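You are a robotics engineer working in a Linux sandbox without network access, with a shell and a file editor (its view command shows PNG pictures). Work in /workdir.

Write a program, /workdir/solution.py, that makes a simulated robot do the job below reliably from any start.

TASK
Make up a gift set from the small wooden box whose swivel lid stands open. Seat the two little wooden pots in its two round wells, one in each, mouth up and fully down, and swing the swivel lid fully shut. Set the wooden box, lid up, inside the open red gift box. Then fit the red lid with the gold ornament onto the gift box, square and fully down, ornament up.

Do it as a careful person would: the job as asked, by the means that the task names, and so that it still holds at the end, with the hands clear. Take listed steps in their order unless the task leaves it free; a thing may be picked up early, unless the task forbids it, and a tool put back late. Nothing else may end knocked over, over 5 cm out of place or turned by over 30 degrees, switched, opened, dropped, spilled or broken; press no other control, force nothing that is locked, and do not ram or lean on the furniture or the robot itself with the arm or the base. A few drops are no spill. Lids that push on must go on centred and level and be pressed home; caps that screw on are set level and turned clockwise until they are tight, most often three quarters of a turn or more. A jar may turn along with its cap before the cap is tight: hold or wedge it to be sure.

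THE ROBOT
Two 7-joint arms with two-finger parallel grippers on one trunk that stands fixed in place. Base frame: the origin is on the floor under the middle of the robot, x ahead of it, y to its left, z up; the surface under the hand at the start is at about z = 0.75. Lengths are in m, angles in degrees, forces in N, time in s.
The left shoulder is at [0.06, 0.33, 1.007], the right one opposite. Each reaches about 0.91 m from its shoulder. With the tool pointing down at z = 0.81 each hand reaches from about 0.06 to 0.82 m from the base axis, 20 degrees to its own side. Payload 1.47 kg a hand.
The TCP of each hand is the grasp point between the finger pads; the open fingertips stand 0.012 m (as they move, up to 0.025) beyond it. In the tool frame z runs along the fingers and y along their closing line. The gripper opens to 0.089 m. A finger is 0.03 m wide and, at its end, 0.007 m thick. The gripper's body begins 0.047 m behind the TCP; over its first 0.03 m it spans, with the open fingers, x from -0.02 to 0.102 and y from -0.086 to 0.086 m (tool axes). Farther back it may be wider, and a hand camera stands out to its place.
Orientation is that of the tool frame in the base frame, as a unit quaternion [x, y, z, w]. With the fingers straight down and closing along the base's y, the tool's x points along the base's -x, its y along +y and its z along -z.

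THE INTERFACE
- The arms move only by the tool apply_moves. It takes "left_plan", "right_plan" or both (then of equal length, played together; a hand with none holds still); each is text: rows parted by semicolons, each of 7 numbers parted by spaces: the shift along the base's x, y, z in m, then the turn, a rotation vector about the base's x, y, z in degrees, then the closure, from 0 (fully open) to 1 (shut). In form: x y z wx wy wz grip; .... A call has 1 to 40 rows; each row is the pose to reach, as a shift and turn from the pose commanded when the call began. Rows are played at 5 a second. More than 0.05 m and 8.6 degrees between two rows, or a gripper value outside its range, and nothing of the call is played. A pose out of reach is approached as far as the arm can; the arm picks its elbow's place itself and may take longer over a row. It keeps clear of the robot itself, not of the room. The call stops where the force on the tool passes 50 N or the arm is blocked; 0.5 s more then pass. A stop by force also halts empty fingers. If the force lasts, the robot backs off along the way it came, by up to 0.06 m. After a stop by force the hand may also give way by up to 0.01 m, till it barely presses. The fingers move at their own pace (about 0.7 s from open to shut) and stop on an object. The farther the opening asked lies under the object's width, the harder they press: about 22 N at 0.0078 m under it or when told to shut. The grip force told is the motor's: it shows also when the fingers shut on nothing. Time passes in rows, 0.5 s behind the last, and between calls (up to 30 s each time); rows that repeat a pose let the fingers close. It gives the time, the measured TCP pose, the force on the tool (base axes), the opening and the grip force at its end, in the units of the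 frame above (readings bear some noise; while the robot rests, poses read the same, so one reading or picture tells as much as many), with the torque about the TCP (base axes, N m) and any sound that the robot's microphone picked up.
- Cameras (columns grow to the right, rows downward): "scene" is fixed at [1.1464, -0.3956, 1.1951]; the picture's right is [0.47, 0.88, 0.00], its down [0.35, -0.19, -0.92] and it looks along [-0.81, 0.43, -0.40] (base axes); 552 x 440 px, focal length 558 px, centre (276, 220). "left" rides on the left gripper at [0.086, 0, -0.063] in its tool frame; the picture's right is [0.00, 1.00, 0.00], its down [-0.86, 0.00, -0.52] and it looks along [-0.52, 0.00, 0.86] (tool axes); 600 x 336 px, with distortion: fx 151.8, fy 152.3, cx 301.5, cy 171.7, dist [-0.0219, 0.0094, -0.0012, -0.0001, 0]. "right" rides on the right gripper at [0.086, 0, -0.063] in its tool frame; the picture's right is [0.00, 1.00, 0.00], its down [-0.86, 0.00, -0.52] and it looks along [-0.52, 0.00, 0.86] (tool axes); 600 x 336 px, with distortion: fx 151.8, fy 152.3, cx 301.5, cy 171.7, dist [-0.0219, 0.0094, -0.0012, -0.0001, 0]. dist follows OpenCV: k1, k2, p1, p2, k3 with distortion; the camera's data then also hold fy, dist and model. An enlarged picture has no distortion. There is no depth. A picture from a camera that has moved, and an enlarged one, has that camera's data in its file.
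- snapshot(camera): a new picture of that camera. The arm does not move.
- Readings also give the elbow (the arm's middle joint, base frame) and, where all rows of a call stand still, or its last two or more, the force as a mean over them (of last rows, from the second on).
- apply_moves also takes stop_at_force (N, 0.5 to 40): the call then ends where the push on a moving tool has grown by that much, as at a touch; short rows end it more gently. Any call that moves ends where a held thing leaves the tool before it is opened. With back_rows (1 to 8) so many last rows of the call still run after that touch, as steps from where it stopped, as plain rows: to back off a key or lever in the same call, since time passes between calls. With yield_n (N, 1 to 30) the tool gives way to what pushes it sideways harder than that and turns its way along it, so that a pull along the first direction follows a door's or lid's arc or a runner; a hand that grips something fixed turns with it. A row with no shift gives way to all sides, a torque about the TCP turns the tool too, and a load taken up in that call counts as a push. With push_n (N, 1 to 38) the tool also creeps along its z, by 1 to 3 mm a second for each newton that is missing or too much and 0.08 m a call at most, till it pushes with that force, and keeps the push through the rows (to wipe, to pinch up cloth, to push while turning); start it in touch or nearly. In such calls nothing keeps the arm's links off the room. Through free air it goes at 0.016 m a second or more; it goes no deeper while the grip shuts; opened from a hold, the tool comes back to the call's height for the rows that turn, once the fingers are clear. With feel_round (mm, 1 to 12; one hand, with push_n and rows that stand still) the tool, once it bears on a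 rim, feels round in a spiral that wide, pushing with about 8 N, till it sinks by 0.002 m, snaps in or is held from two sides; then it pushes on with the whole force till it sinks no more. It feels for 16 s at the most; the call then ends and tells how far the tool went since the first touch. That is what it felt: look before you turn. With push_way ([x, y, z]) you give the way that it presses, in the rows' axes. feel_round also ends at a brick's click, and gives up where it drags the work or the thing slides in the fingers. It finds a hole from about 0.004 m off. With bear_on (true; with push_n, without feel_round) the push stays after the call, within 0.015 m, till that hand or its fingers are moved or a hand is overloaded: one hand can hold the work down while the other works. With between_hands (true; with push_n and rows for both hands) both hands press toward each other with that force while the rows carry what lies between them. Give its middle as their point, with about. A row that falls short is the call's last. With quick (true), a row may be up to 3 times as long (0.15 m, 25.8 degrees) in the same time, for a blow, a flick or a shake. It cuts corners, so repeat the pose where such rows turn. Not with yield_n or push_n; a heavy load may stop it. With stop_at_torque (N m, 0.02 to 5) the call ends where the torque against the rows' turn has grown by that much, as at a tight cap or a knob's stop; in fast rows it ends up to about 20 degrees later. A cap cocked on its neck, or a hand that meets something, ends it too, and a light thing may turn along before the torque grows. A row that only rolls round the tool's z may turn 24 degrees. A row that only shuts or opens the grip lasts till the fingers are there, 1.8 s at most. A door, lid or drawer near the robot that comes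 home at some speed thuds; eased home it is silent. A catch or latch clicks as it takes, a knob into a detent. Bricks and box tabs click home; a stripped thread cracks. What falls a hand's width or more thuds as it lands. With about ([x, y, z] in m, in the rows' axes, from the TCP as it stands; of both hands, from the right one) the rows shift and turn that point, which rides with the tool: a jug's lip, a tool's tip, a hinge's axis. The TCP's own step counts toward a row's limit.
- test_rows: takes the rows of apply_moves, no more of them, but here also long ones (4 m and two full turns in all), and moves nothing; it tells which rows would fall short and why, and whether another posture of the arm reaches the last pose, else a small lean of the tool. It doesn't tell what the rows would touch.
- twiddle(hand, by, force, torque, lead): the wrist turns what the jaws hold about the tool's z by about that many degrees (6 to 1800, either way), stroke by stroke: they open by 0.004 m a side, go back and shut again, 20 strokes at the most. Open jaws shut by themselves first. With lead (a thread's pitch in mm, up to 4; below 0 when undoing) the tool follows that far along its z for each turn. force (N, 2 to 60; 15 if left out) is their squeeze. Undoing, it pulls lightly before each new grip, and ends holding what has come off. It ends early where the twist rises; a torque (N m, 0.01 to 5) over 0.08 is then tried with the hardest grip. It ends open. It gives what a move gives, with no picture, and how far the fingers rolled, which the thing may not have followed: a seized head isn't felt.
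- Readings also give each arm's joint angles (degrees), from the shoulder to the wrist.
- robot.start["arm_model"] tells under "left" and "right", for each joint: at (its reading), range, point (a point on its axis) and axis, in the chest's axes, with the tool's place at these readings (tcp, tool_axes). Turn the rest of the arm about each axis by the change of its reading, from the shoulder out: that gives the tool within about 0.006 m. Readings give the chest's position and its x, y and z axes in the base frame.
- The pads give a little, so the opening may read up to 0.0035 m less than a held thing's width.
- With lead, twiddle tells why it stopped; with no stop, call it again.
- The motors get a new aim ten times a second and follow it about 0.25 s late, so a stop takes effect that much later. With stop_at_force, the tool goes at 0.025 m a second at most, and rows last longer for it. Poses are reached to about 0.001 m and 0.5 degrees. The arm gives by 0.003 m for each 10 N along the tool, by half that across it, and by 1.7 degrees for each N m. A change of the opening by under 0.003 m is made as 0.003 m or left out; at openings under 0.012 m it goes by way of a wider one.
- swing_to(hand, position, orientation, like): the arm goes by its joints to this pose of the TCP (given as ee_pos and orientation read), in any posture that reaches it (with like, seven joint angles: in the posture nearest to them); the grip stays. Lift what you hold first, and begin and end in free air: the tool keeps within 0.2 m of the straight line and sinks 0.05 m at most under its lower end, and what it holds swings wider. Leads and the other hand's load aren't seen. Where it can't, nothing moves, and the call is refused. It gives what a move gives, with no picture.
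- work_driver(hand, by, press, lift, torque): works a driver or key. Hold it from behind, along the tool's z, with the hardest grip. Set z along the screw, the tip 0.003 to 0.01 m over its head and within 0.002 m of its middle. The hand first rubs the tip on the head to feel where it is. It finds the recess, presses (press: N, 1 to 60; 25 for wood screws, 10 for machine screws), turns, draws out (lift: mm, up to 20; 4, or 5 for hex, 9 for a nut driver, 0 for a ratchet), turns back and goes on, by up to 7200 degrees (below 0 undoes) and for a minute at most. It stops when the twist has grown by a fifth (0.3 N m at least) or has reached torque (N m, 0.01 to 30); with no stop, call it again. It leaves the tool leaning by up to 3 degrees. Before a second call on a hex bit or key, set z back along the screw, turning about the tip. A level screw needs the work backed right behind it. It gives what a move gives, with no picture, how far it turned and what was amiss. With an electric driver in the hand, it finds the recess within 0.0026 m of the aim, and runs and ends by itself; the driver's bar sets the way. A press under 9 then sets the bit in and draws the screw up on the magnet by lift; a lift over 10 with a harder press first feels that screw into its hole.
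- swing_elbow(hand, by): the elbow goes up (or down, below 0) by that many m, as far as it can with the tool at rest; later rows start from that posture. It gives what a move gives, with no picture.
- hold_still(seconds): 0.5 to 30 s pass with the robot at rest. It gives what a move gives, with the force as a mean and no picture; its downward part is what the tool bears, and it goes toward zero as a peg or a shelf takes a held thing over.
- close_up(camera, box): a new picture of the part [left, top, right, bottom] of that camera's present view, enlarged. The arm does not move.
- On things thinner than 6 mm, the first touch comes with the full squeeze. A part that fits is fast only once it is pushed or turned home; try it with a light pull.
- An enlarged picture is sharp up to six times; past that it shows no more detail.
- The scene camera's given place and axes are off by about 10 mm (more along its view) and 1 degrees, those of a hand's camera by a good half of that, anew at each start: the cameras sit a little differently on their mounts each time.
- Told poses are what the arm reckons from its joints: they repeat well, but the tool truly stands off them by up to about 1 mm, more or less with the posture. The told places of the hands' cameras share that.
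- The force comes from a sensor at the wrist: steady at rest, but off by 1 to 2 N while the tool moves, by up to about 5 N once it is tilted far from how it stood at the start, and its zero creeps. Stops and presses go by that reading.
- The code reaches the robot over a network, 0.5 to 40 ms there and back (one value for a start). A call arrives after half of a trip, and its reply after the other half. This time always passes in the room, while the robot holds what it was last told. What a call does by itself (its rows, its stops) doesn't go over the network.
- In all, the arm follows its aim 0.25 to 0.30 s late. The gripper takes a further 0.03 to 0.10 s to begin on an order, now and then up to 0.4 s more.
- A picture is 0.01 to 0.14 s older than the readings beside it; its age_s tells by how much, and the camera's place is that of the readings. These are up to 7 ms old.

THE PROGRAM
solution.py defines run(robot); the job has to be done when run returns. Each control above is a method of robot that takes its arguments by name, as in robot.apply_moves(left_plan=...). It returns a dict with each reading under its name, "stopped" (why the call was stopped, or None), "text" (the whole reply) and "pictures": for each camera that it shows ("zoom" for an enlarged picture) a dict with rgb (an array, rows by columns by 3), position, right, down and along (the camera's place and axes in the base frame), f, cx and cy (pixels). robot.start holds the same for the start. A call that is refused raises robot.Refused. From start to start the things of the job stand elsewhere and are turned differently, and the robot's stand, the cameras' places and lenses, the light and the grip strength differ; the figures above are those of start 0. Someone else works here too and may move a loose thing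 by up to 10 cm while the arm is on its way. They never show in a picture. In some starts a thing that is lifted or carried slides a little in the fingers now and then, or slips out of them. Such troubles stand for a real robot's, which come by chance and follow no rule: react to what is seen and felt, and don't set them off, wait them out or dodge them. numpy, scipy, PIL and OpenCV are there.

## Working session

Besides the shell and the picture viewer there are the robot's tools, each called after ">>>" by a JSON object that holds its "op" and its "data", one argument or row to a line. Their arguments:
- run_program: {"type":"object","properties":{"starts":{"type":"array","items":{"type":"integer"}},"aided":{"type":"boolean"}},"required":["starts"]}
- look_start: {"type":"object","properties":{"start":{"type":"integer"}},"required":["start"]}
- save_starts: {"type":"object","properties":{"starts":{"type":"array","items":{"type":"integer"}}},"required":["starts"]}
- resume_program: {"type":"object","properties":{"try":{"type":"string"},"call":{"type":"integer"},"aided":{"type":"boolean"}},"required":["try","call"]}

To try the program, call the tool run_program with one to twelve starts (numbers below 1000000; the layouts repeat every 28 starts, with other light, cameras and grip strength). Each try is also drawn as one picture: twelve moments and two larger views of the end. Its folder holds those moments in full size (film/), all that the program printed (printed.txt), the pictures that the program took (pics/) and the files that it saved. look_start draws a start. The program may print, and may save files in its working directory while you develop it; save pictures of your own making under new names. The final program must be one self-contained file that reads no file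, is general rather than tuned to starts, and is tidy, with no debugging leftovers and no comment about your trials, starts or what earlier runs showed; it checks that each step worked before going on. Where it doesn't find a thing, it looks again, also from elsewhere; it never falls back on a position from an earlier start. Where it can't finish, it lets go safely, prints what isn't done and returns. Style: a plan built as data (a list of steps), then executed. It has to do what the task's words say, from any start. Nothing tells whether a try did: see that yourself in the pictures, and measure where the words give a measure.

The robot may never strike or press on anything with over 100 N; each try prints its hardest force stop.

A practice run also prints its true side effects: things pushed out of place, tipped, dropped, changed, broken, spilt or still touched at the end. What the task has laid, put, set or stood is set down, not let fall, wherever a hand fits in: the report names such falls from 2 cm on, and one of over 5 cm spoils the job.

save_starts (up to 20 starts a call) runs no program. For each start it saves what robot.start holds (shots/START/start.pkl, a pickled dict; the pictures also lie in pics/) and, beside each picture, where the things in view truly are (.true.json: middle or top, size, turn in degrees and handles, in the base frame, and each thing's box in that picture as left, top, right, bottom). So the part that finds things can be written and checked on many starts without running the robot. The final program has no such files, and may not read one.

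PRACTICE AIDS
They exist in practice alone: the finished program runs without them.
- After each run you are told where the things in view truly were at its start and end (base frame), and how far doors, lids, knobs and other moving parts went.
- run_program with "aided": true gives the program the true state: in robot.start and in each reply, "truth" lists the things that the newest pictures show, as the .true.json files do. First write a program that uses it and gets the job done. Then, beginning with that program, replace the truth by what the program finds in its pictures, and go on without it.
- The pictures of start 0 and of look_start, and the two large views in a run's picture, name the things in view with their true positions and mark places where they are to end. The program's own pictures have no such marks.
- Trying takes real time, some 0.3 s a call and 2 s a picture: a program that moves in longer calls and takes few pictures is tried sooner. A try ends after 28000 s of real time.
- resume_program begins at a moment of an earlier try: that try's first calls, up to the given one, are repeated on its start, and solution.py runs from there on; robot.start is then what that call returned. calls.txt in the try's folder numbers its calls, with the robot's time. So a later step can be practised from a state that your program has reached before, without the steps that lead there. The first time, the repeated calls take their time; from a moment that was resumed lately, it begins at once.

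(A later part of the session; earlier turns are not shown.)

```bash
cd /workdir; ls dev; wc -l dev/p*.py; cat dev/p1_head.py dev/p2*.py
```

```text
L.py
build.sh
ed.py
gift.py
harness.py
m.png
mock.py
mont.py
mounts.pkl
p1_head.py
p2_vision.py
p3_search.py
p4_arm.py
p5_bench.py
p6_task.py
p9_debug.py
summ.py
t1.py
t2.py
t3.py
t4.py
t5.py
t6.py
tr.sh
xlib.py
  149 dev/p1_head.py
  283 dev/p2_vision.py
  168 dev/p3_search.py
  175 dev/p4_arm.py
  270 dev/p5_bench.py
  430 dev/p6_task.py
   41 dev/p9_debug.py
 1516 total
"""Makes up a gift set: two pots into the wooden box, its swivel lid shut, the
wooden box into the red gift box, and the red lid on top.

The hand cameras are calibrated on the gift box, and each thing is located by
fitting its outline to the edges in a picture just before it is handled.
Lengths are in m, angles in degrees, forces in N.
"""
from collections import namedtuple
from functools import lru_cache
from itertools import product

import cv2
import numpy as np
from scipy.spatial.transform import Rotation

# ---------------------------------------------------------------- the things
TABLE = 0.75
STOCK_HEIGHT = 0.17                             # parcels and bins at the back of the table
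POT_RADIUS, POT_HEIGHT, POT_BULGE, POT_MOUTH = 0.0166, 0.017, 0.0077, 0.0097
CASE = np.array([0.099, 0.048, 0.026])          # the wooden box without its lid
SWIVEL = np.array([0.099, 0.048, 0.0067])       # its swivel lid
PIN = np.array([-0.0450, -0.0193])              # the lid's pin, from the box's middle
WELLS, WELL_RADIUS, WELL_FLOOR = (-0.0228, 0.0228), 0.019, 0.0025
GIFT = np.array([0.165, 0.157, 0.040])          # the red gift box
GIFT_WALL, GIFT_FLOOR = 0.003, 0.004
COVER = np.array([0.173, 0.165, 0.0383])        # the red lid
COVER_SHEET, KNOB_WIDTH, KNOB_HEIGHT = 0.004, 0.024, 0.016

# ----------------------------------------------------------------- the robot
OPENING = 0.0888
SHOULDER = {"left": np.array([0.06, 0.33, 1.007]), "right": np.array([0.06, -0.33, 1.007])}
SIDE = {"left": 1, "right": -1}
ARM_LENGTH, WRIST_BACK, WRIST_UP = 0.645, 0.076, 0.247
UP = np.array([0.0, 0.0, 1.0])


class Trouble(Exception):
    """A step did not go as it should have."""


# ------------------------------------------------------------------ geometry
def wrap(angle, period=360.0):
    return (angle + period / 2) % period - period / 2


def heading(angle):
    return np.array([np.cos(np.radians(angle)), np.sin(np.radians(angle))])


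def about_z(angle):
    c, s = heading(angle)
    return np.array([[c, -s, 0.0], [s, c, 0.0], [0.0, 0.0, 1.0]])


def turn(vector):
    return cv2.Rodrigues(np.radians(np.asarray(vector, float)))[0]


def turn_vector(matrix):
    return Rotation.from_matrix(matrix).as_rotvec(degrees=True)


def yaw_of(axes):
    """The turn about the vertical of a thing or of a downward tool."""
    return np.degrees(np.arctan2(-axes[0, 1], axes[1, 1]))


def downward(yaw, lean=0.0):
    """Tool axes with the fingers down, closing along y at yaw 0; a lean raises the camera."""
    return about_z(yaw) @ turn([0, 180 + lean, 0])


def unit(vectors):
    return vectors / np.maximum(np.linalg.norm(vectors, axis=-1, keepdims=True), 1e-12)


def distance(a, b):
    return float(np.hypot(a[0] - b[0], a[1] - b[1]))


def circle(count):
    angles = np.arange(count) * 2 * np.pi / count
    return np.stack([np.cos(angles), np.sin(angles), 0 * angles], 1)


def fingertip(width):
    """How far the fingertips stand beyond the TCP: they swing on links."""
    return np.sqrt(0.055 ** 2 - (0.0355 - (OPENING - width) / 2) ** 2) - 0.030


class Block(namedtuple("Block", "centre axes half")):
    """A cuboid."""

    def local(self, points):
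        return (points - self.centre) @ self.axes

    def world(self, points):
        return self.centre + np.asarray(points) @ self.axes.T

    def grown(self, by):
        return self._replace(half=self.half + by)

    def gap(self, points):
        """Signed distance of points from the surface."""
        excess = np.abs(self.local(points)) - self.half
        return np.linalg.norm(np.maximum(excess, 0), axis=-1) + np.minimum(excess.max(-1), 0)

    def hides(self, eye, points):
        start = self.local(eye)
        way = self.local(points) - start + 1e-12
        a, b = (-self.half - start) / way, (self.half - start) / way
        enter, leave = np.minimum(a, b).max(-1), np.maximum(a, b).min(-1)
        return (enter < leave) & (enter < 1) & (leave > 0)

    def skin(self, pitch):
        """Points spread over the surface."""
        ticks = [np.linspace(-1, 1, int(2 * h / pitch) + 2) for h in self.half]
        grid = np.stack(np.meshgrid(*ticks), -1).reshape(-1, 3)
        return self.world(grid[np.abs(grid).max(1) == 1] * self.half)


def hand_blocks(position, axes, width):
    """The gripper as cuboids: pads, fingers and links, then its body and camera."""
    tip, half = fingertip(width), width / 2
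    finger = [((-0.015, half, tip - 0.042), (0.015, half + 0.007, tip)),
              ((-0.011, half, tip - 0.065), (0.011, half + 0.017, tip - 0.013)),
              ((-0.018, half, -0.070), (0.018, half + 0.045, tip - 0.055))]
    spans = [np.array(span) * (1, side, 1) for span in finger for side in (1, -1)]
    spans += [np.array([(-0.040, -0.062, -0.160), (0.040, 0.062, -0.052)]),
              np.array([(-0.062, -0.025, -0.150), (-0.040, 0.025, -0.080)]),
              np.array([(0.070, -0.025, -0.100), (0.112, 0.025, -0.047)])]
    return [Block(position + axes @ s.mean(0), axes, np.abs(s[1] - s[0]) / 2) for s in spans]


@lru_cache(maxsize=None)
def hand_skin(width):
    """Points on the gripper, in its tool frame."""
    blocks = hand_blocks(np.zeros(3), np.eye(3), width)
    return np.vstack([block.skin(0.008 if i < 4 else 0.03) for i, block in enumerate(blocks)])


def skin(blocks, pitch=0.012):
    return np.vstack([block.skin(pitch) for block in blocks])


def clearance(points, blocks):
    return min(block.gap(points).min() for block in blocks)


# ------------------------------------------------------------------ pictures
class View:
    """A picture from a hand camera, with the correction of that camera's mount."""

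    def __init__(self, picture, mount, screens=()):
        self.picture, self.mount, self.screens = picture, mount, list(screens)
        self.rgb = cv2.GaussianBlur(np.asarray(picture["rgb"], np.float32), (0, 0), 0.8)
        self.eye, self.axes = self.pose(mount)

    def pose(self, mount):
        axes = np.stack([self.picture[k] for k in ("right", "down", "along")], 1)
        return self.picture["position"] + axes @ mount[:3], axes @ turn(mount[3:])

    def project(self, points, mount=None):
        eye, axes = (self.eye, self.axes) if mount is None else self.pose(mount)
        lens, seen = self.picture, (points - eye) @ axes
        depth = np.maximum(seen[..., 2], 1e-3)
        x, y = seen[..., 0] / depth, seen[..., 1] / depth
        if "dist" in lens:
            k1, k2, p1, p2, k3 = lens["dist"]
            r = np.minimum(x * x + y * y, 9.0)
            gain = 1 + r * (k1 + r * (k2 + r * k3))
            x, y = (x * gain + 2 * p1 * x * y + p2 * (r + 2 * x * x),
                    y * gain + p1 * (r + 2 * y * y) + 2 * p2 * x * y)
        return np.stack([lens["cx"] + lens["f"] * x,
                         lens["cy"] + lens.get("fy", lens["f"]) * y], -1) - 0.5

    def scale(self, points):
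        """Pixels to a metre at these points."""
        return self.picture["f"] / np.maximum((points - self.eye) @ self.axes[:, 2], 0.02)

    def shows(self, points, screens=()):
        pixels = self.project(points)
        shown = np.all((pixels > 2) & (pixels < np.array(self.rgb.shape[1::-1]) - 3), -1)
        for block in [*self.screens, *screens]:
            shown &= ~block.hides(self.eye, points)
        return shown

    def sample(self, pixels):
        where = np.clip(pixels, -1, 2000).astype(np.float32).reshape(len(pixels), -1, 2)
        colours = cv2.remap(self.rgb, where, None, cv2.INTER_LINEAR,
                            borderMode=cv2.BORDER_REPLICATE)
        return colours.reshape(*pixels.shape[:-1], 3)

    def colours(self, points, screens=()):
        """The colours at those of the points that are in sight."""
        return self.sample(self.project(points))[self.shows(points, screens)]


def is_red(rgb):
    return (rgb[..., 0] > 2.2 * rgb[..., 1] + 12) & (rgb[..., 2] > 0.7 * rgb[..., 1] - 4)


def is_blue(rgb):
    return rgb[..., 2] > 1.7 * rgb[..., 0] + 25


# Colour mixes in which a thing is brighter than what lies round it.
WOOD_TONES = np.array([[0.5, 0.5, 0.0], [0.0, 1.5, -1.5]])
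RED_TONES = np.array([[1.0, -1.0, 0.0]])


# -------------------------------------------------------------------- shapes
# Points on a thing's edges, each edge's direction, the way from its bright side
# to its dark one, and how much it counts (0 where it cannot be seen).
Outline = namedtuple("Outline", "points along outward weight")


def joined(*outlines):
    return Outline(*(np.concatenate(part) for part in zip(*outlines)))


def _cube_edges():
    rows = []
    for axis, count in ((0, 36), (1, 24), (2, 4)):
        along, one, other = np.roll(np.eye(3), -axis, 0)
        for a, b, t in product((1, -1), (1, -1), np.linspace(-1, 1, count + 2)[1:-1]):
            rows.append((a * one + b * other + t * along, along, a * one, b * other))
    return np.array(rows).transpose(1, 0, 2)


CUBE_EDGES = _cube_edges()


def block_outline(block, eye, screen=None):
    """The silhouette of a cuboid; its lower edges lie in shade and count little."""
    spots, along, one, other = CUBE_EDGES
    sight = block.local(eye) - spots * block.half
    shown = ((sight * one).sum(1) > 0) != ((sight * other).sum(1) > 0)
    points = block.world(spots * block.half)
    if screen is not None:
        shown &= ~screen.hides(eye, eye + 2 * (points - eye))
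    return Outline(points, along @ block.axes.T, (one + other) @ block.axes.T,
                   shown * np.where(spots[:, 2] == 1, 1.0, 0.03))


def hole_outline(centre, radius, count, axes=np.eye(3)):
    ring = circle(count) @ axes.T
    return Outline(centre + radius * ring, np.cross(axes[:, 2], ring), -ring, np.ones(count))


def top_edges(size):
    """Points and outward normals round the top of a cuboid of that size."""
    spots, _, one, other = CUBE_EDGES
    on_top = spots[:, 2] == 1
    return (spots * size / 2)[on_top, :2], (one + other)[on_top, :2]


class Pot:
    """A pot's silhouette; its pose is x, y and z of its middle, and its mouth's yaw and tilt."""
    tones, steps = WOOD_TONES, np.array([1e-3] * 3 + [4.0] * 2)

    @staticmethod
    def standing(place, foot, yaw=0.0, tilt=0.0):
        return np.array([*place[:2], foot + (POT_RADIUS if tilt == 90 else POT_HEIGHT / 2), yaw, tilt])

    @staticmethod
    def foot(pose):
        return pose[2] - Pot.standing(pose, 0.0, *pose[3:])[2]

    @staticmethod
    def axes(pose):
        return about_z(pose[3]) @ turn([0, pose[4], 0])

    @staticmethod
    def blocks(pose):
        half = np.array([0.94 * POT_RADIUS, 0.42 * POT_RADIUS, POT_HEIGHT / 2])
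        return [Block(pose[:3], Pot.axes(pose) @ about_z(angle), half) for angle in (0, 45, 90, 135)]

    @staticmethod
    def outline(pose, eye):
        sight, axes = unit(pose[:3] - eye), Pot.axes(pose)
        across = unit(np.cross(sight, [1.0, 0.0, 0.01]))
        ring = circle(48) @ np.stack([across, np.cross(sight, across), sight])
        normal = unit(ring - sight * 0.9 * POT_RADIUS / np.linalg.norm(pose[:3] - eye)) @ axes
        bulge = np.array([POT_BULGE, POT_BULGE, POT_HEIGHT / 2])
        points = (POT_RADIUS - POT_BULGE) * unit(normal * (1, 1, 0)) + bulge * unit(normal * bulge)
        return Outline(pose[:3] + points @ axes.T, np.cross(sight, ring), ring, np.ones(48))


class Mouth(Pot):
    """The mouth of a pot."""

    @staticmethod
    def outline(pose, eye):
        axes = Pot.axes(pose)
        edge = hole_outline(pose[:3] + axes[:, 2] * (POT_HEIGHT / 2 - 0.0005), POT_MOUTH, 32, axes)
        return edge._replace(weight=edge.weight * (unit(eye - pose[:3]) @ axes[:, 2] > 0.25))


class WholePot(Pot):
    """A pot with its mouth, against any background."""
    tones = np.vstack([WOOD_TONES, -WOOD_TONES])

    @staticmethod
    def outline(pose, eye):
        return joined(Pot.outline(pose, eye), Mouth.outline(pose, eye))


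class Case:
    """The wooden box; its pose is x, y and z of its foot, its yaw and the lid's angle."""
    tones, steps = WOOD_TONES, np.array([1e-3] * 3 + [1.0] * 2)

    @staticmethod
    def pin(pose):
        return pose[:2] + about_z(pose[3])[:2, :2] @ PIN

    @staticmethod
    def well(pose, index):
        return np.array([*(pose[:2] + WELLS[index] * heading(pose[3])), pose[2] + CASE[2]])

    @staticmethod
    def blocks(pose):
        lid_axes = about_z(pose[3] + pose[4])
        lid_centre = [*(Case.pin(pose) - lid_axes[:2, :2] @ PIN), pose[2] + CASE[2] + SWIVEL[2] / 2]
        return [Block(pose[:3] + UP * CASE[2] / 2, about_z(pose[3]), CASE / 2),
                Block(np.array(lid_centre), lid_axes, SWIVEL / 2)]

    @staticmethod
    def outline(pose, eye):
        body, lid = Case.blocks(pose)
        wells = joined(*(hole_outline(Case.well(pose, i), WELL_RADIUS, 40) for i in (0, 1)))
        wells = wells._replace(weight=1.0 - lid.grown(0.001).hides(eye, wells.points))
        return joined(block_outline(body, eye, lid.grown(-0.0002)),
                      block_outline(lid, eye, body.grown(-0.0002)), wells)


class BoxedCase(Case):
    """The wooden box against any background, such as the gift box's pale lining."""
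    tones = WholePot.tones


class Gift:
    """The gift box; its pose is x, y and z of its top, its yaw and its tilts about x and y."""
    size, tones, steps = GIFT, RED_TONES, np.array([1e-3] * 3 + [0.5] * 3)
    red_on_top = False

    @classmethod
    def blocks(cls, pose):
        axes = turn([pose[4], pose[5], 0]) @ about_z(pose[3])
        return [Block(pose[:3] - axes[:, 2] * cls.size[2] / 2, axes, cls.size / 2)]

    @classmethod
    def outline(cls, pose, eye):
        return block_outline(cls.blocks(pose)[0], eye)


class Cover(Gift):
    """The red lid."""
    size, red_on_top = COVER, True


class ShutCase(Gift):
    """The wooden box with its lid shut, as one cuboid."""
    size, tones = CASE + UP * SWIVEL[2], WOOD_TONES


# ------------------------------------------------------------------- fitting
# share: of the edge points in sight, those that the picture bears out; count: their number.
Fit = namedtuple("Fit", "pose share count mount")
Match = namedtuple("Match", "index pixels normals weight sought")


def match_edges(view, shape, pose, reach, screens):
    """Seeks each edge point of the shape across its edge, up to reach away."""
    edge = shape.outline(pose, view.eye)
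    index = np.flatnonzero((edge.weight > 0) & view.shows(edge.points, screens))
    if not len(index):
        return Match(index, np.zeros((0, 2)), np.zeros((0, 2)), np.zeros(0), 0)
    points = edge.points[index]
    pixels = view.project(points)
    along = unit(view.project(points + 1e-4 * edge.along[index]) - pixels)
    normals = along[:, ::-1] * (1, -1)
    outward = view.project(points + 1e-4 * edge.outward[index]) - pixels
    normals *= np.sign((normals * outward).sum(1, keepdims=True))
    span = np.maximum(reach * view.scale(points), 2.5)[:, None]
    offsets = np.arange(-np.ceil(span.max()) - 2, np.ceil(span.max()) + 3)
    line = pixels[:, None] + offsets[:, None] * normals[:, None]
    tone = sum(view.sample(line + k * along[:, None]) for k in (-1.5, 0, 1.5)) / 3 @ shape.tones.T
    fall, offsets = (tone[:, :-2] - tone[:, 2:]).max(2) / 2, offsets[2:-2]
    before, here, after = fall[:, :-2], fall[:, 1:-1], fall[:, 2:]
    peak = (here >= before) & (here > after) & (here > 2.0) & (np.abs(offsets) <= span)
    merit = peak * np.sqrt(np.abs(here)) * np.exp(-0.7 * (offsets / span) ** 2)
    best = np.arange(len(index)), merit.argmax(1)
    bend = np.minimum(before[best] - 2 * here[best] + after[best], -1e-6)
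    shift = offsets[best[1]] + 0.5 * (before[best] - after[best]) / bend
    found = peak[best]
    return Match(index[found], (pixels + shift[:, None] * normals)[found], normals[found],
                 (edge.weight[index] * np.minimum(here[best] / 10, 1))[found], len(index))


def fit(views, shape, pose, free, reach=0.004, screens=(), calibrate=False):
    """Fits the free parts of a pose, and on demand the camera's mount, to the pictures."""
    size = len(pose)
    state = np.concatenate([pose, views[0].mount])
    free = [*free, *(range(size, size + 6) if calibrate else ())]
    steps = np.diag([*shape.steps, *[1e-3] * 3, *[0.2] * 3])[free]

    def misses(state):
        return np.concatenate([
            ((view.project(shape.outline(state[:size], view.eye).points[m.index], state[size:])
              - m.pixels) * m.normals).sum(1) for view, m in zip(views, matches)])

    for span in np.geomspace(reach, 0.0012, 3 + int(reach / 0.003)):
        for view in views:
            view.eye, view.axes = view.pose(state[size:])
        matches = [match_edges(view, shape, state[:size], span, screens) for view in views]
        weight = np.concatenate([m.weight for m in matches])
        if len(weight) < 8:
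            return Fit(np.array(pose), 0.0, 0, views[0].mount)
        scale = np.mean([view.scale(state[:3]) for view in views])
        miss = misses(state)
        slope = np.stack([(misses(state + 0.1 * step) - miss) / 0.1 for step in steps], 1)
        change = np.zeros(len(free))
        for spread in np.geomspace(0.6, 0.2, 6) * max(span * scale, 3.0):
            trust = weight / (1 + ((miss + slope @ change) / spread) ** 2) ** 2
            change = -np.linalg.solve((slope.T * trust) @ slope + 0.01 * np.eye(len(free)),
                                      (slope.T * trust) @ miss)
        state = state + change @ steps
    count = int((np.abs(misses(state)) < max(0.9, 0.0006 * scale)).sum())
    return Fit(state[:size], count / sum(m.sought for m in matches), count, state[size:])
```

```bash
cd /workdir; cat dev/p3*.py
```

```text
# ----------------------------------------------------------------- searching
WORK_AREA = np.array([[0.28, -0.70], [0.86, 0.62]])


def around(place, radius):
    return np.array([place[:2] - radius, place[:2] + radius])


def plan_view(view, area, height, pitch):
    """A grid on a level plane, the colours seen there and which of them are in sight."""
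    x, y = np.meshgrid(*(np.arange(lo, hi, pitch) for lo, hi in area.T), indexing="ij")
    grid = np.stack([x, y, np.full_like(x, height)], -1)
    return grid, view.sample(view.project(grid)), view.shows(grid)


def sweep(view, area, height, tones, edges, yaws, count, pitch=0.002):
    """The places and yaws at which a flat outline best lies on the picture's edges."""
    grid, rgb, shown = plan_view(view, area, height, pitch)
    tone = cv2.GaussianBlur(rgb @ tones.sum(0).astype(np.float32), (0, 0), 0.7)
    fall = -np.array(np.gradient(tone))
    fall *= shown / (np.hypot(*fall) + 8)
    half = int(np.linalg.norm(edges[0], axis=1).max() / pitch) + 2
    best, best_yaw = np.full(tone.shape, -1.0), np.zeros(tone.shape)
    for yaw in yaws:
        points, normals = (part @ about_z(yaw)[:2, :2].T for part in edges)
        kernel = np.zeros((2 * half + 1, 2 * half + 1, 2), np.float32)
        np.add.at(kernel, tuple(np.round(points / pitch).astype(int).T + half), normals)
        score = sum(cv2.filter2D(fall[i], -1, kernel[..., i], borderType=cv2.BORDER_CONSTANT)
                    for i in (0, 1)) / len(points)
        best_yaw[score > best] = yaw
        best = np.maximum(best, score)
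    peaks = []
    while len(peaks) < count and best.max() > 0.1:
        cell = np.unravel_index(best.argmax(), best.shape)
        peaks.append((grid[cell], best_yaw[cell]))
        best[np.linalg.norm(grid - grid[cell], axis=-1) < 5 * pitch] = -1
    return peaks


def glance(view, shape, pose):
    """A quick measure of how well an outline lies on the picture's edges."""
    edge = shape.outline(pose, view.eye)
    inner, outer = (view.sample(view.project(edge.points + by * edge.outward * (1, 1, 0)))
                    for by in (-0.003, 0.003))
    fall = (inner - outer) @ shape.tones.sum(0)
    return float((edge.weight * fall / (np.abs(fall) + 20)).sum())


def merit(found):
    return found.count * found.share ** 2


def red_share(view, points, screens=()):
    colours = view.colours(points, screens)
    return is_red(colours).mean() if len(colours) > 3 else np.nan


def looks_wooden(view, points, screens=()):
    colours = view.colours(points, screens)
    if len(colours) < 4:
        return False
    red, green, blue = np.median(colours, 0)
    return green > 60 and 0.85 * green < red < 1.45 * green and blue < 1.02 * green


def fit_red(view, shape, guess, reach, screens=()):
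    """The gift box or the red lid near a guess, or None."""
    found = fit([view], shape, guess, [0, 1, 3], reach, screens)
    block = shape.blocks(found.pose)[0]
    if shape.red_on_top:
        right_kind = red_share(view, block.world((circle(24) * 0.7 + UP) * block.half), screens) > 0.9
    else:
        face = np.array(list(product(np.linspace(-0.9, 0.9, 9), np.linspace(-0.9, 0.9, 9), [1])))
        right_kind = red_share(view, block.world(face * block.half), screens) < 0.78
    return found if right_kind and found.share > 0.6 and found.count >= 26 else None


def search_red(view, shape, area, screens=()):
    peaks = sweep(view, area, TABLE + shape.size[2], RED_TONES, top_edges(shape.size),
                  range(0, 180, 3), 8, pitch=0.004)
    fits = [fit_red(view, shape, np.array([*place, yaw + quarter, 0, 0]), 0.010, screens)
            for place, yaw in peaks for quarter in (0, 90)]
    return max(filter(None, fits), key=merit, default=None)


def fit_case(view, guess, reach, screens=(), free=(0, 1, 3, 4)):
    """The wooden box near a guess, or None."""
    found = fit([view], Case if guess[2] == TABLE else BoxedCase, guess, free, reach, screens)
    body, lid = Case.blocks(found.pose)
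    tops = np.vstack([lid.world((circle(16) * 0.7 + UP) * lid.half),
                      body.world(np.array(list(product((-0.9, 0, 0.9), (-0.8, 0.8), [1]))) * body.half)])
    good = found.share > 0.6 and found.count >= 60 and -5 < found.pose[4] < 140
    return found if good and (found.count > 130 or looks_wooden(view, tops, screens)) else None


def search_case(view, area, screens=(), foot=TABLE):
    ring = circle(40)[:, :2]
    points, normals = top_edges(CASE)
    body = (np.vstack([points, *(ring * WELL_RADIUS + (x, 0) for x in WELLS)]),
            np.vstack([normals, -ring, -ring]))
    yaws, angles, guesses = range(0, 180, 5), range(0, 136, 3), []
    for place, yaw in sweep(view, area, foot + CASE[2], WOOD_TONES, body, yaws, 3):
        guesses.append([np.array([*place[:2], foot, yaw + half, angle])
                        for half, angle in product((0, 180), angles)])
    for place, yaw in sweep(view, area, foot + CASE[2] + SWIVEL[2], WOOD_TONES,
                            top_edges(SWIVEL), yaws, 3):
        guesses.append([])
        for half, angle in product((0, 180), angles):
            arms = (about_z(yaw + half) - about_z(yaw + half - angle))[:2, :2] @ PIN
            guesses[-1].append(np.array([*(place[:2] + arms), foot, yaw + half - angle, angle]))
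    fits = [fit_case(view, max(group, key=lambda pose: glance(view, Case, pose)), 0.006, screens)
            for group in guesses]
    return max(filter(None, fits), key=merit, default=None)


def fit_pot(view, guess, reach, screens=()):
    """A pot near a guess, or None."""
    found = fit([view], Pot, guess, [0, 1], reach, screens)
    rim = found.pose[:3] + circle(16) * 0.75 * POT_RADIUS + UP * 0.45 * POT_HEIGHT
    good = found.share > 0.7 and found.count >= 14
    return found if good and looks_wooden(view, rim, screens) else None


def search_pots(view, area, screens=(), foot=TABLE):
    ring = circle(48)[:, :2]
    peaks = (sweep(view, area, foot + POT_HEIGHT / 2, WOOD_TONES, (ring * POT_RADIUS, ring), [0], 10)
             + sweep(view, area, foot + POT_HEIGHT, WOOD_TONES, (ring * POT_MOUTH, -ring), [0], 6))
    fits = [fit_pot(view, Pot.standing(place, foot), 0.005, screens) for place, _ in peaks]
    pots = []
    for found in sorted(filter(None, fits), key=merit, reverse=True):
        if all(distance(found.pose, other.pose) > 1.5 * POT_RADIUS for other in pots):
            pots.append(found)
    return pots


def mouth_up(view, pot, reach, screens=()):
    """Where a pot near this pose shows its mouth, or None."""
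    found = fit([view], Mouth, pot, [0, 1], reach, screens)
    top = found.pose[:3] + UP * POT_HEIGHT / 2
    inside, rim = (view.colours(top + circle(24) * POT_MOUTH * k, screens) for k in (0.75, 1.2))
    good = (found.share > 0.7 and min(len(inside), len(rim)) > 4
            and np.median(inside.sum(1)) < 0.9 * np.median(rim.sum(1)))
    return found.pose if good else None


def is_seated(view, case, index):
    """Whether a pot stands mouth up on the floor of this well."""
    well = Case.well(case, index)
    for nudge in [np.zeros(3), *0.002 * circle(4)]:
        pot = mouth_up(view, Pot.standing(well + nudge, case[2] + WELL_FLOOR), 0.003)
        if pot is not None and distance(pot, well) < WELL_RADIUS - POT_RADIUS + 0.0015:
            return True
    return False


def table_limits(views):
    """The x of the table's pale front edge and of the foot of the stacked parcels."""
    area, pitch = np.array([[0.28, -0.45], [0.95, 0.25]]), 0.002
    plans = [plan_view(view, area, TABLE, pitch) for view in views]
    rgb, shown = (np.concatenate([plan[i] for plan in plans], 1) for i in (1, 2))
    x = plans[0][0][:, 0, 0]
    tone = rgb @ WOOD_TONES.sum(0)
    rise = np.clip(tone[3:] - tone[:-3], 0, 80) * shown[3:] * shown[:-3]
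    blue = (is_blue(rgb) & shown).sum(1) > 0.04 / pitch
    front = x[1 + rise[x[3:] < 0.6].sum(1).argmax()]
    return front, x[blue & (x > front + 0.2)].min(initial=WORK_AREA[1, 0]) - 0.004
```

```bash
cd /workdir; cat dev/p4*.py dev/p5*.py
```

```text
# ------------------------------------------------------------------ the arms
# What a hand holds: its name, its width between the pads, its cuboids in the tool frame.
Load = namedtuple("Load", "name width blocks")


class Arm:
    """One arm with its gripper and camera."""

    def __init__(self, robot, name):
        self.robot, self.name, self.side = robot, name, SIDE[name]
        self.mount, self.calibrated = np.zeros(6), False
        self.opening, self.load, self.parked = OPENING, None, False
        self.read(robot.start)
        self.aim, self.aim_axes = self.position, self.axes

    def read(self, reply):
        self.position = np.array(reply[self.name + "_ee_pos"])
        self.axes = Rotation.from_quat(reply[self.name + "_orientation"]).as_matrix()
        self.width = reply[self.name + "_width"]
        self.joints = reply[self.name + "_joint angles"]

    @property
    def yaw(self):
        return yaw_of(self.aim_axes)

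    def bearing(self, place):
        way = place[:2] - SHOULDER[self.name][:2]
        return np.degrees(np.arctan2(way[1], way[0]))

    def wrist(self, place, yaw):
        """The last joint's angle from 0 to 360, with the elbow up and the fingers down."""
        return (self.side * (yaw - self.bearing(place))) % 360

    def spare_reach(self, place):
        rise = place[2] + WRIST_UP - SHOULDER[self.name][2]
        return (np.sqrt(ARM_LENGTH ** 2 - rise ** 2) + WRIST_BACK
                - distance(place, SHOULDER[self.name]))

    def reaches(self, place, yaw):
        return self.spare_reach(place) > 0 and 20 <= self.wrist(place, yaw) <= 340

    def play(self, poses, **options):
        """Plays tool poses as rows; tells whether they all ran without a stop."""
        self.parked = False
        for first in range(0, len(poses), 24):
            part = poses[first:first + 24]
            rows = [[*(position - self.aim), *turn_vector(axes @ self.aim_axes.T),
                     1 - self.opening / OPENING] for position, axes in part]
            plan = "; ".join(" ".join(f"{value:.5f}" for value in row) for row in rows)
            reply = self.robot.apply_moves(**{self.name + "_plan": plan}, **options)
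            self.read(reply)
            # The arm scatters round its commanded pose, which is tracked by averaging.
            miss, twist = self.position - part[-1][0], turn_vector(self.axes @ part[-1][1].T)
            short = np.linalg.norm(miss) > 0.004 or np.linalg.norm(twist) > 2
            gain = 1.0 if short or reply["stopped"] or np.linalg.norm(miss) > 0.0013 else 0.3
            self.aim, self.aim_axes = part[-1][0] + gain * miss, turn(gain * twist) @ part[-1][1]
            self.check_load(settle=bool(reply["stopped"]))
            if reply["stopped"]:
                return False
            if short:
                raise Trouble(f"the {self.name} hand fell short of its aim")
        return True

    def check_load(self, settle):
        if self.load and settle:
            self.read(self.robot.hold_still(seconds=0.5))
        if self.load and self.width < self.load.width - 0.005:
            name, self.load = self.load.name, None
            raise Trouble(f"the {name} slipped out of the fingers")

    def line(self, position, axes, step):
        shift = position - self.aim
        twist = np.zeros(3) if axes is None else turn_vector(axes @ self.aim_axes.T)
        count = int(max(np.linalg.norm(shift) / step, np.linalg.norm(twist) / 6)) + 1
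        return [(self.aim + t * shift, turn(t * twist) @ self.aim_axes)
                for t in np.arange(1, count + 1) / count]

    def follow(self, poses):
        if not self.play(poses):
            raise Trouble(f"the {self.name} hand was stopped on its way")

    def move(self, position, axes=None, step=0.02):
        self.follow(self.line(position, axes, step))

    def feel(self, position, axes=None, step=0.004, force=4):
        """Moves gently towards a pose; tells whether a touch ended the move."""
        return not self.play(self.line(position, axes, step), stop_at_force=force)

    def at_height(self, height):
        return np.array([*self.aim[:2], height])

    def rise(self, height):
        if self.aim[2] < height - 0.003:
            self.move(self.at_height(height), step=0.012 if self.load else 0.02)

    def set_opening(self, opening):
        self.opening = opening
        self.play([(self.aim, self.aim_axes)] * 2)

    def pinch(self, name, width):
        self.set_opening(width - 0.010)
        if abs(self.width - width) > 0.003:
            self.set_opening(min(max(self.width, width) + 0.010, OPENING))
            raise Trouble(f"the fingers did not close on the {name}")

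    def grip(self, name, width, blocks):
        self.pinch(name, width)
        self.hold(name, width, blocks)

    def hold(self, name, width, blocks):
        """Notes how a thing sits in the hand."""
        self.load = Load(name, width, [
            Block((b.centre - self.position) @ self.axes, self.axes.T @ b.axes, b.half)
            for b in blocks])

    def held(self):
        return [Block(self.position + self.axes @ b.centre, self.axes @ b.axes, b.half)
                for b in (self.load.blocks if self.load else [])]

    def carry_height(self):
        """The TCP's height at which the load just clears the things on the table."""
        lowest = skin(self.load.blocks, 1.0)[:, 2].max()
        return TABLE + GIFT[2] + 0.007 + lowest

    def pose_for(self, block):
        """The tool pose that brings the first cuboid of the load onto this one."""
        axes = block.axes @ self.load.blocks[0].axes.T
        return block.centre - axes @ self.load.blocks[0].centre, axes

    def release(self, by=0.010):
        """Barely opens at first, since fingers that part briskly take a light thing along."""
        width, self.load = self.width, None
        self.set_opening(width + 0.0015)
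        self.set_opening(width + by)

    def swing(self, place, wrist):
        """Goes by the joints to a high place, or as near as it reaches, with the elbow up."""
        place, bearing = np.array(place), self.bearing(place)
        place[:2] += heading(bearing) * min(self.spare_reach(place) - 0.03, 0)
        axes = downward(bearing + self.side * wrist)
        self.parked = False
        self.read(self.robot.swing_to(
            hand=self.name, position=place.tolist(),
            orientation=Rotation.from_matrix(axes).as_quat().tolist(),
            like=[float(-self.side * bearing), 15, 0, 100, 0, 60, float(wrist - 180)]))
        self.aim, self.aim_axes = self.position, self.axes

    def park(self):
        if not self.parked:
            self.rise(HIGH)
            self.swing((0.33, 0.52 * self.side, 1.02), 60)
            self.parked = True

    def view(self, picture):
        fingers = hand_blocks(self.position, self.axes, self.width)[:6]
        margin = 0.0015 if self.calibrated else 0.006
        return View(picture, self.mount, [block.grown(margin) for block in fingers])

    def snapshot(self):
        return self.view(self.robot.snapshot(camera=self.name)["pictures"][self.name])

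    def close_up(self, blocks, margin):
        """An enlarged picture that takes in these cuboids."""
        lens = self.robot.start["pictures"][self.name]
        began = Rotation.from_quat(self.robot.start[self.name + "_orientation"]).as_matrix()
        corners = (skin([block.grown(margin) for block in blocks], 1.0) - self.position) @ self.axes
        pixels = View(lens, self.mount).project(
            self.robot.start[self.name + "_ee_pos"] + corners @ began.T)
        size = np.array(lens["rgb"].shape[1::-1])
        low = np.clip(pixels.min(0), 0, size - 60)
        high = np.clip(pixels.max(0), low + 60, size)
        reply = self.robot.close_up(camera=self.name, box=[int(v) for v in (*low, *high)])
        return self.view(reply["pictures"]["zoom"])


# ----------------------------------------------------------------- the bench
# Heights of the TCP at which the hand, or the hand with the red lid, clears the things,
# and at which it may swing by its joints.
CRUISE, COVER_CRUISE, HIGH = TABLE + 0.095, TABLE + 0.122, TABLE + 0.17


def above(place, height):
    return np.array([place[0], place[1], height])


class Bench:
    """The two arms and what has been seen of the table."""

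    def __init__(self, robot):
        self.robot = robot
        self.left, self.right = Arm(robot, "left"), Arm(robot, "right")
        self.front, self.back = WORK_AREA[:, 0]
        self.gift = self.cover = self.case = None
        self.pots, self.seated = [], set()

    def take_arm(self, name):
        """The arm of that name, with the other one out of its way."""
        arm, other = (self.left, self.right)[::SIDE[name]]
        other.park()
        return arm

    def gift_walls(self):
        gift = Gift.blocks(self.gift)[0]
        walls = []
        for axis, side in product((0, 1), (1, -1)):
            inset = np.eye(3)[axis] * (gift.half[axis] - GIFT_WALL / 2)
            walls.append(Block(gift.world(side * inset), gift.axes, gift.half - inset))
        return walls

    def obstacles(self, *without):
        """The cuboids of the stock and of each thing whose pose is not among those given."""
        blocks = [Block(np.array([self.back + 0.3, 0, TABLE]), np.eye(3),
                        np.array([0.3, 2.0, STOCK_HEIGHT]))]
        things = [(Gift, self.gift), (Cover, self.cover), (Case, self.case)]
        for shape, pose in things + [(Pot, pot) for pot in self.pots]:
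            if pose is not None and not any(pose is other for other in without):
                blocks += self.gift_walls() if shape is Gift else shape.blocks(pose)
        return blocks

    def screens(self, arm, *without):
        return [block.grown(0.002) for block in self.obstacles(*without)[1:] + arm.held()]

    def in_gift(self, place):
        return Gift.blocks(self.gift)[0].gap(above(place, TABLE + GIFT[2] / 2)) < 0

    def travel(self, arm, position, yaw, opening=None):
        """Goes over the things to a pose, within the wrist's range and clear of the stock."""
        arm.rise(min(position[2], COVER_CRUISE))
        arm.opening = arm.opening if opening is None else opening
        start, start_yaw = arm.aim, arm.yaw
        roll = arm.wrist(position, yaw) - (arm.joints[6] + 180)
        expected = arm.bearing(position) - arm.bearing(start) + arm.side * roll
        spin = expected + wrap(yaw - start_yaw - expected)
        lean = turn_vector(arm.aim_axes @ downward(start_yaw).T)
        body = np.vstack([hand_skin(arm.opening), *(
            block.skin(0.05) for block in (arm.load.blocks if arm.load else []))])

        def pose(t):
            return (start + t * (position - start),
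                    turn((1 - t) * lean) @ downward(start_yaw + t * spin))

        def extent(place, axes):
            points = place + body @ axes.T
            return (points[:, 0] - np.maximum(points[:, 2] - TABLE - STOCK_HEIGHT, 0)).max()

        limit = max(self.back - 0.012, extent(*pose(0)), extent(*pose(1)))
        count = int(max(np.linalg.norm(position - start) / 0.03, abs(spin) / 7.2,
                        np.linalg.norm(lean) / 2)) + 1
        poses = [pose(t) for t in np.arange(1, count + 1) / count]
        arm.follow([(place - (max(extent(place, axes) - limit, 0), 0, 0), axes)
                    for place, axes in poses])

    def lookouts(self, arm):
        """Places and wrist angles to look at the table from, in rounds."""
        rows = {"right": (0.06, -0.18, -0.42), "left": (0.06, 0.32)}[arm.name]
        near = max(self.front, 0.37)
        for x, z, yaw, shift in ((0.11, 0.97, 0, 0), (0.22, 0.93, 100, 0.07), (0.06, 0.92, 60, -0.07)):
            places = [np.array([near + x, y + shift, z]) for y in rows]
            yield [(place, np.clip(wrap(arm.wrist(place, arm.side * yaw)), 20, 180))
                   for place in places]

    def overviews(self, arm):
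        """Yields a growing list of wide pictures, each time with some from new places."""
        views = []
        for lookouts in self.lookouts(arm):
            arm.rise(HIGH)
            for place, wrist in lookouts:
                arm.swing(place, wrist)
                views.append(arm.snapshot())
            yield views

    def look(self, arm, shape, pose, view=None):
        """Measures a box or the red lid anew, seeking it nearby if it has been moved."""
        screens = self.screens(arm, pose)
        view = view or arm.close_up(shape.blocks(pose), 0.015)
        if shape is Case:
            found = (fit_case(view, pose, 0.007, screens)
                     or search_case(arm.snapshot(), around(pose, 0.22), screens, pose[2]))
        else:
            found = (fit_red(view, shape, pose, 0.010, screens)
                     or search_red(arm.snapshot(), shape, around(pose, 0.25), screens))
        if not found:
            raise Trouble(f"the {NAMES[shape]} is not where it was")
        return found.pose

    def look_at_pot(self, arm, pot):
        """Measures a loose pot anew, seeking it nearby if it has been moved."""
        screens = self.screens(arm, pot)
        self.pots = [other for other in self.pots if other is not pot]
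        view = arm.close_up(Pot.blocks(pot), 0.02)
        found = fit_pot(view, pot, 0.007, screens)
        if found and mouth_up(view, found.pose, 0.002, screens) is None:
            raise Trouble("a pot does not stand mouth up")
        finds = [found] if found else search_pots(arm.snapshot(), around(pot, 0.14), screens,
                                                  Pot.foot(pot))
        if not finds:
            raise Trouble("a pot is not where it was")
        self.pots.insert(0, finds[0].pose)
        return self.pots[0]


NAMES = {Pot: "pot", Case: "wooden box", Gift: "gift box", Cover: "red lid"}


def best_of(views, search):
    """The pose of the best find in several pictures; one seen from nearby counts more."""
    finds = [(view, search(view)) for view in views]
    rated = [(merit(found) / np.linalg.norm(found.pose[:3] - view.eye), found.pose)
             for view, found in finds if found]
    return max(rated, key=lambda pair: pair[0], default=(0, None))[1]


# ------------------------------------------------------------------ planning
class Station(namedtuple("Station", "place yaw lean", defaults=(0.0,))):
    """A pose of the tool. A way to do something is a list of stations."""

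    @property
    def axes(self):
        return downward(self.yaw, self.lean)


GAPE = 0.014        # how much wider than a thing the fingers are on their way down to it
LEAST_ROOM, AMPLE_ROOM = 0.003, 0.012


def best_way(arm, options, opening, obstacles, near_wrist=None, least_room=LEAST_ROOM):
    """Among (way, cost) options, a roomy way that turns the wrist little, or None."""
    near_wrist = arm.joints[6] + 180 if near_wrist is None else near_wrist
    ranked = sorted((cost + abs(arm.wrist(way[0].place, way[0].yaw) - near_wrist) / 360, i)
                    for i, (way, cost) in enumerate(options)
                    if all(arm.reaches(above(stop.place, CRUISE), stop.yaw) for stop in way))
    best, lowest = None, np.inf
    for cost, i in ranked:
        if cost >= lowest:
            break
        way = options[i][0]
        room = clearance(np.vstack([stop.place + hand_skin(opening) @ stop.axes.T for stop in way]),
                         obstacles)
        cost += 2 * max(1 - room / AMPLE_ROOM, 0)
        if room > least_room and cost < lowest:
            best, lowest = way, cost
    return best


def way_over(arm, pose, obstacles):
    """A hover over a thing, lined up with it if that can be."""
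    options = [([Station(above(pose, CRUISE), pose[3] + twist)], abs(wrap(twist, 180)) / 100)
               for twist in range(0, 360, 15)]
    return best_way(arm, options, OPENING, obstacles)


def pot_width(pot):
    """A pot is gripped across its belly, or by its flat faces if it stands on edge."""
    return POT_HEIGHT if pot[4] == 90 else 2 * POT_RADIUS


def way_to_pot(arm, pot, obstacles, near_wrist=None):
    """A grip just under a pot's middle, from where it can be lifted straight up."""
    if clearance(skin(Pot.blocks(pot)) + UP * 0.02, obstacles) < LEAST_ROOM:
        return None
    place = pot[:3] + UP * (fingertip(pot_width(pot)) - 0.0045)
    yaws = pot[3] + np.array([90, 270]) if pot[4] == 90 else range(0, 360, 10)
    return best_way(arm, [([Station(place, yaw)], 0) for yaw in yaws], pot_width(pot) + GAPE,
                    obstacles, near_wrist)


def way_to_topple(arm, pot, obstacles, in_well=False):
    """A push with the shut fingers on the mouth's side of a pot that stands on edge."""
    height = Pot.foot(pot) + (0.025 if in_well else 0.022) + fingertip(0)
    places = [above(pot[:2] + offset * heading(pot[3]), height)
              for offset in (0.032, 0.013 if in_well else 0.0)]
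    return best_way(arm, [([Station(place, pot[3] + half) for place in places], 0)
                          for half in (0, 180)], 0.0, obstacles, least_room=0.0)


def way_to_upend(arm, pot, obstacles):
    """A grip with the corners of the leaning fingers, and a quarter turn onto the pot's edge."""
    corner = np.array([-0.009, 0, fingertip(2 * POT_RADIUS) - 0.0035])
    options = [([Station(above(pot, Pot.foot(pot) + height) - downward(yaw, lean) @ corner, yaw, lean)
                 for height, lean in ((POT_HEIGHT / 2, 58), (0.03, 58), (0.03, 28), (0.03, -2),
                                      (0.03, -32), (POT_RADIUS, -32))], 0)
               for yaw in arm.bearing(pot) + np.arange(135, 226, 15)]
    roomy = arm.spare_reach(above(pot, CRUISE)) > 0.14
    return best_way(arm, options, 2 * POT_RADIUS + GAPE, obstacles, 180) if roomy else None


def way_to_well(arm, case, index, obstacles):
    """The fingers just over the box's top on either side of a well."""
    place = Case.well(case, index) + UP * (0.001 + fingertip(2 * POT_RADIUS))
    options = [([Station(place, case[3] + twist)], abs(wrap(twist, 180)) / 300)
               for twist in range(0, 360, 10)]
    return best_way(arm, options, 0.040, obstacles + Case.blocks(case)[1:])


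def way_to_case(arm, case, obstacles, near_wrist=None):
    """A grip across the wooden box, near its middle."""
    height = case[2] + 0.009 + fingertip(CASE[1])
    options = [([Station(above(case[:2] + along * heading(case[3]), height), case[3] + half)],
                30 * abs(along)) for along, half in product((0, -0.01, 0.01, 0.02), (0, 180))]
    lid = Case.blocks(case)[1:] if case[4] > 5 else []
    return best_way(arm, options, CASE[1] + GAPE, obstacles + lid, near_wrist)


def way_to_shut(arm, case, obstacles):
    """A grip across the swivel lid, just over the box's top, and its arc to past the stop."""
    angles = np.linspace(case[4], -5, int(abs(case[4]) / 7) + 3)
    swept = [Case.blocks(np.array([*case[:4], angle]))[1] for angle in angles]
    if clearance(skin(swept), obstacles) < LEAST_ROOM:
        return None
    pin = above(Case.pin(case), case[2] + CASE[2] + 0.0018 + fingertip(SWIVEL[1]))
    options = [([Station(pin + about_z(yaw) @ (lever, -PIN[1], 0), yaw + half)
                 for yaw in case[3] + angles], 30 * abs(lever - 0.035))
               for lever, half in product((0.035, 0.025, 0.05), (0, 180))]
    return best_way(arm, options, SWIVEL[1] + GAPE, obstacles)


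def is_workable(bench, arm, case, room):
    """Whether all that is left to do with the wooden box can be done where it stands."""
    others, fixed = bench.obstacles(bench.case), bench.obstacles(bench.case, *bench.pots)

    def ways():
        for pot in bench.pots:
            yield way_to_pot(arm, pot, fixed[:1] + Case.blocks(case))
        for index in {0, 1} - bench.seated:
            yield way_to_well(arm, case, index, others)
        yield way_to_case(arm, np.array([*case[:4], 0]), fixed)
        yield way_to_shut(arm, case, fixed)

    return all(way and way.room > room for way in ways())


def free_places(bench, shape, pose, twists=(0,)):
    """Yields poses on the table with room all round for a thing, the nearest first."""
    obstacles = bench.obstacles(pose) + Gift.blocks(bench.gift)
    ticks = np.arange(-0.30, 0.301, 0.02)
    shifts = sorted(product(ticks, ticks, twists), key=lambda s: np.hypot(*s[:2]) + abs(s[2]) / 1500)
    for dx, dy, twist in shifts:
        spot = pose + np.array([dx, dy, 0, twist, 0, 0])[:len(pose)]
        blocks = shape.blocks(spot)
        on_table = (skin(blocks[:1], 1.0)[:, 0].min() > bench.front + 0.01
                    and -0.55 < spot[1] < max(pose[1], 0.3) + 0.001)
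        if on_table and clearance(skin(blocks), obstacles) > AMPLE_ROOM:
            yield spot
```

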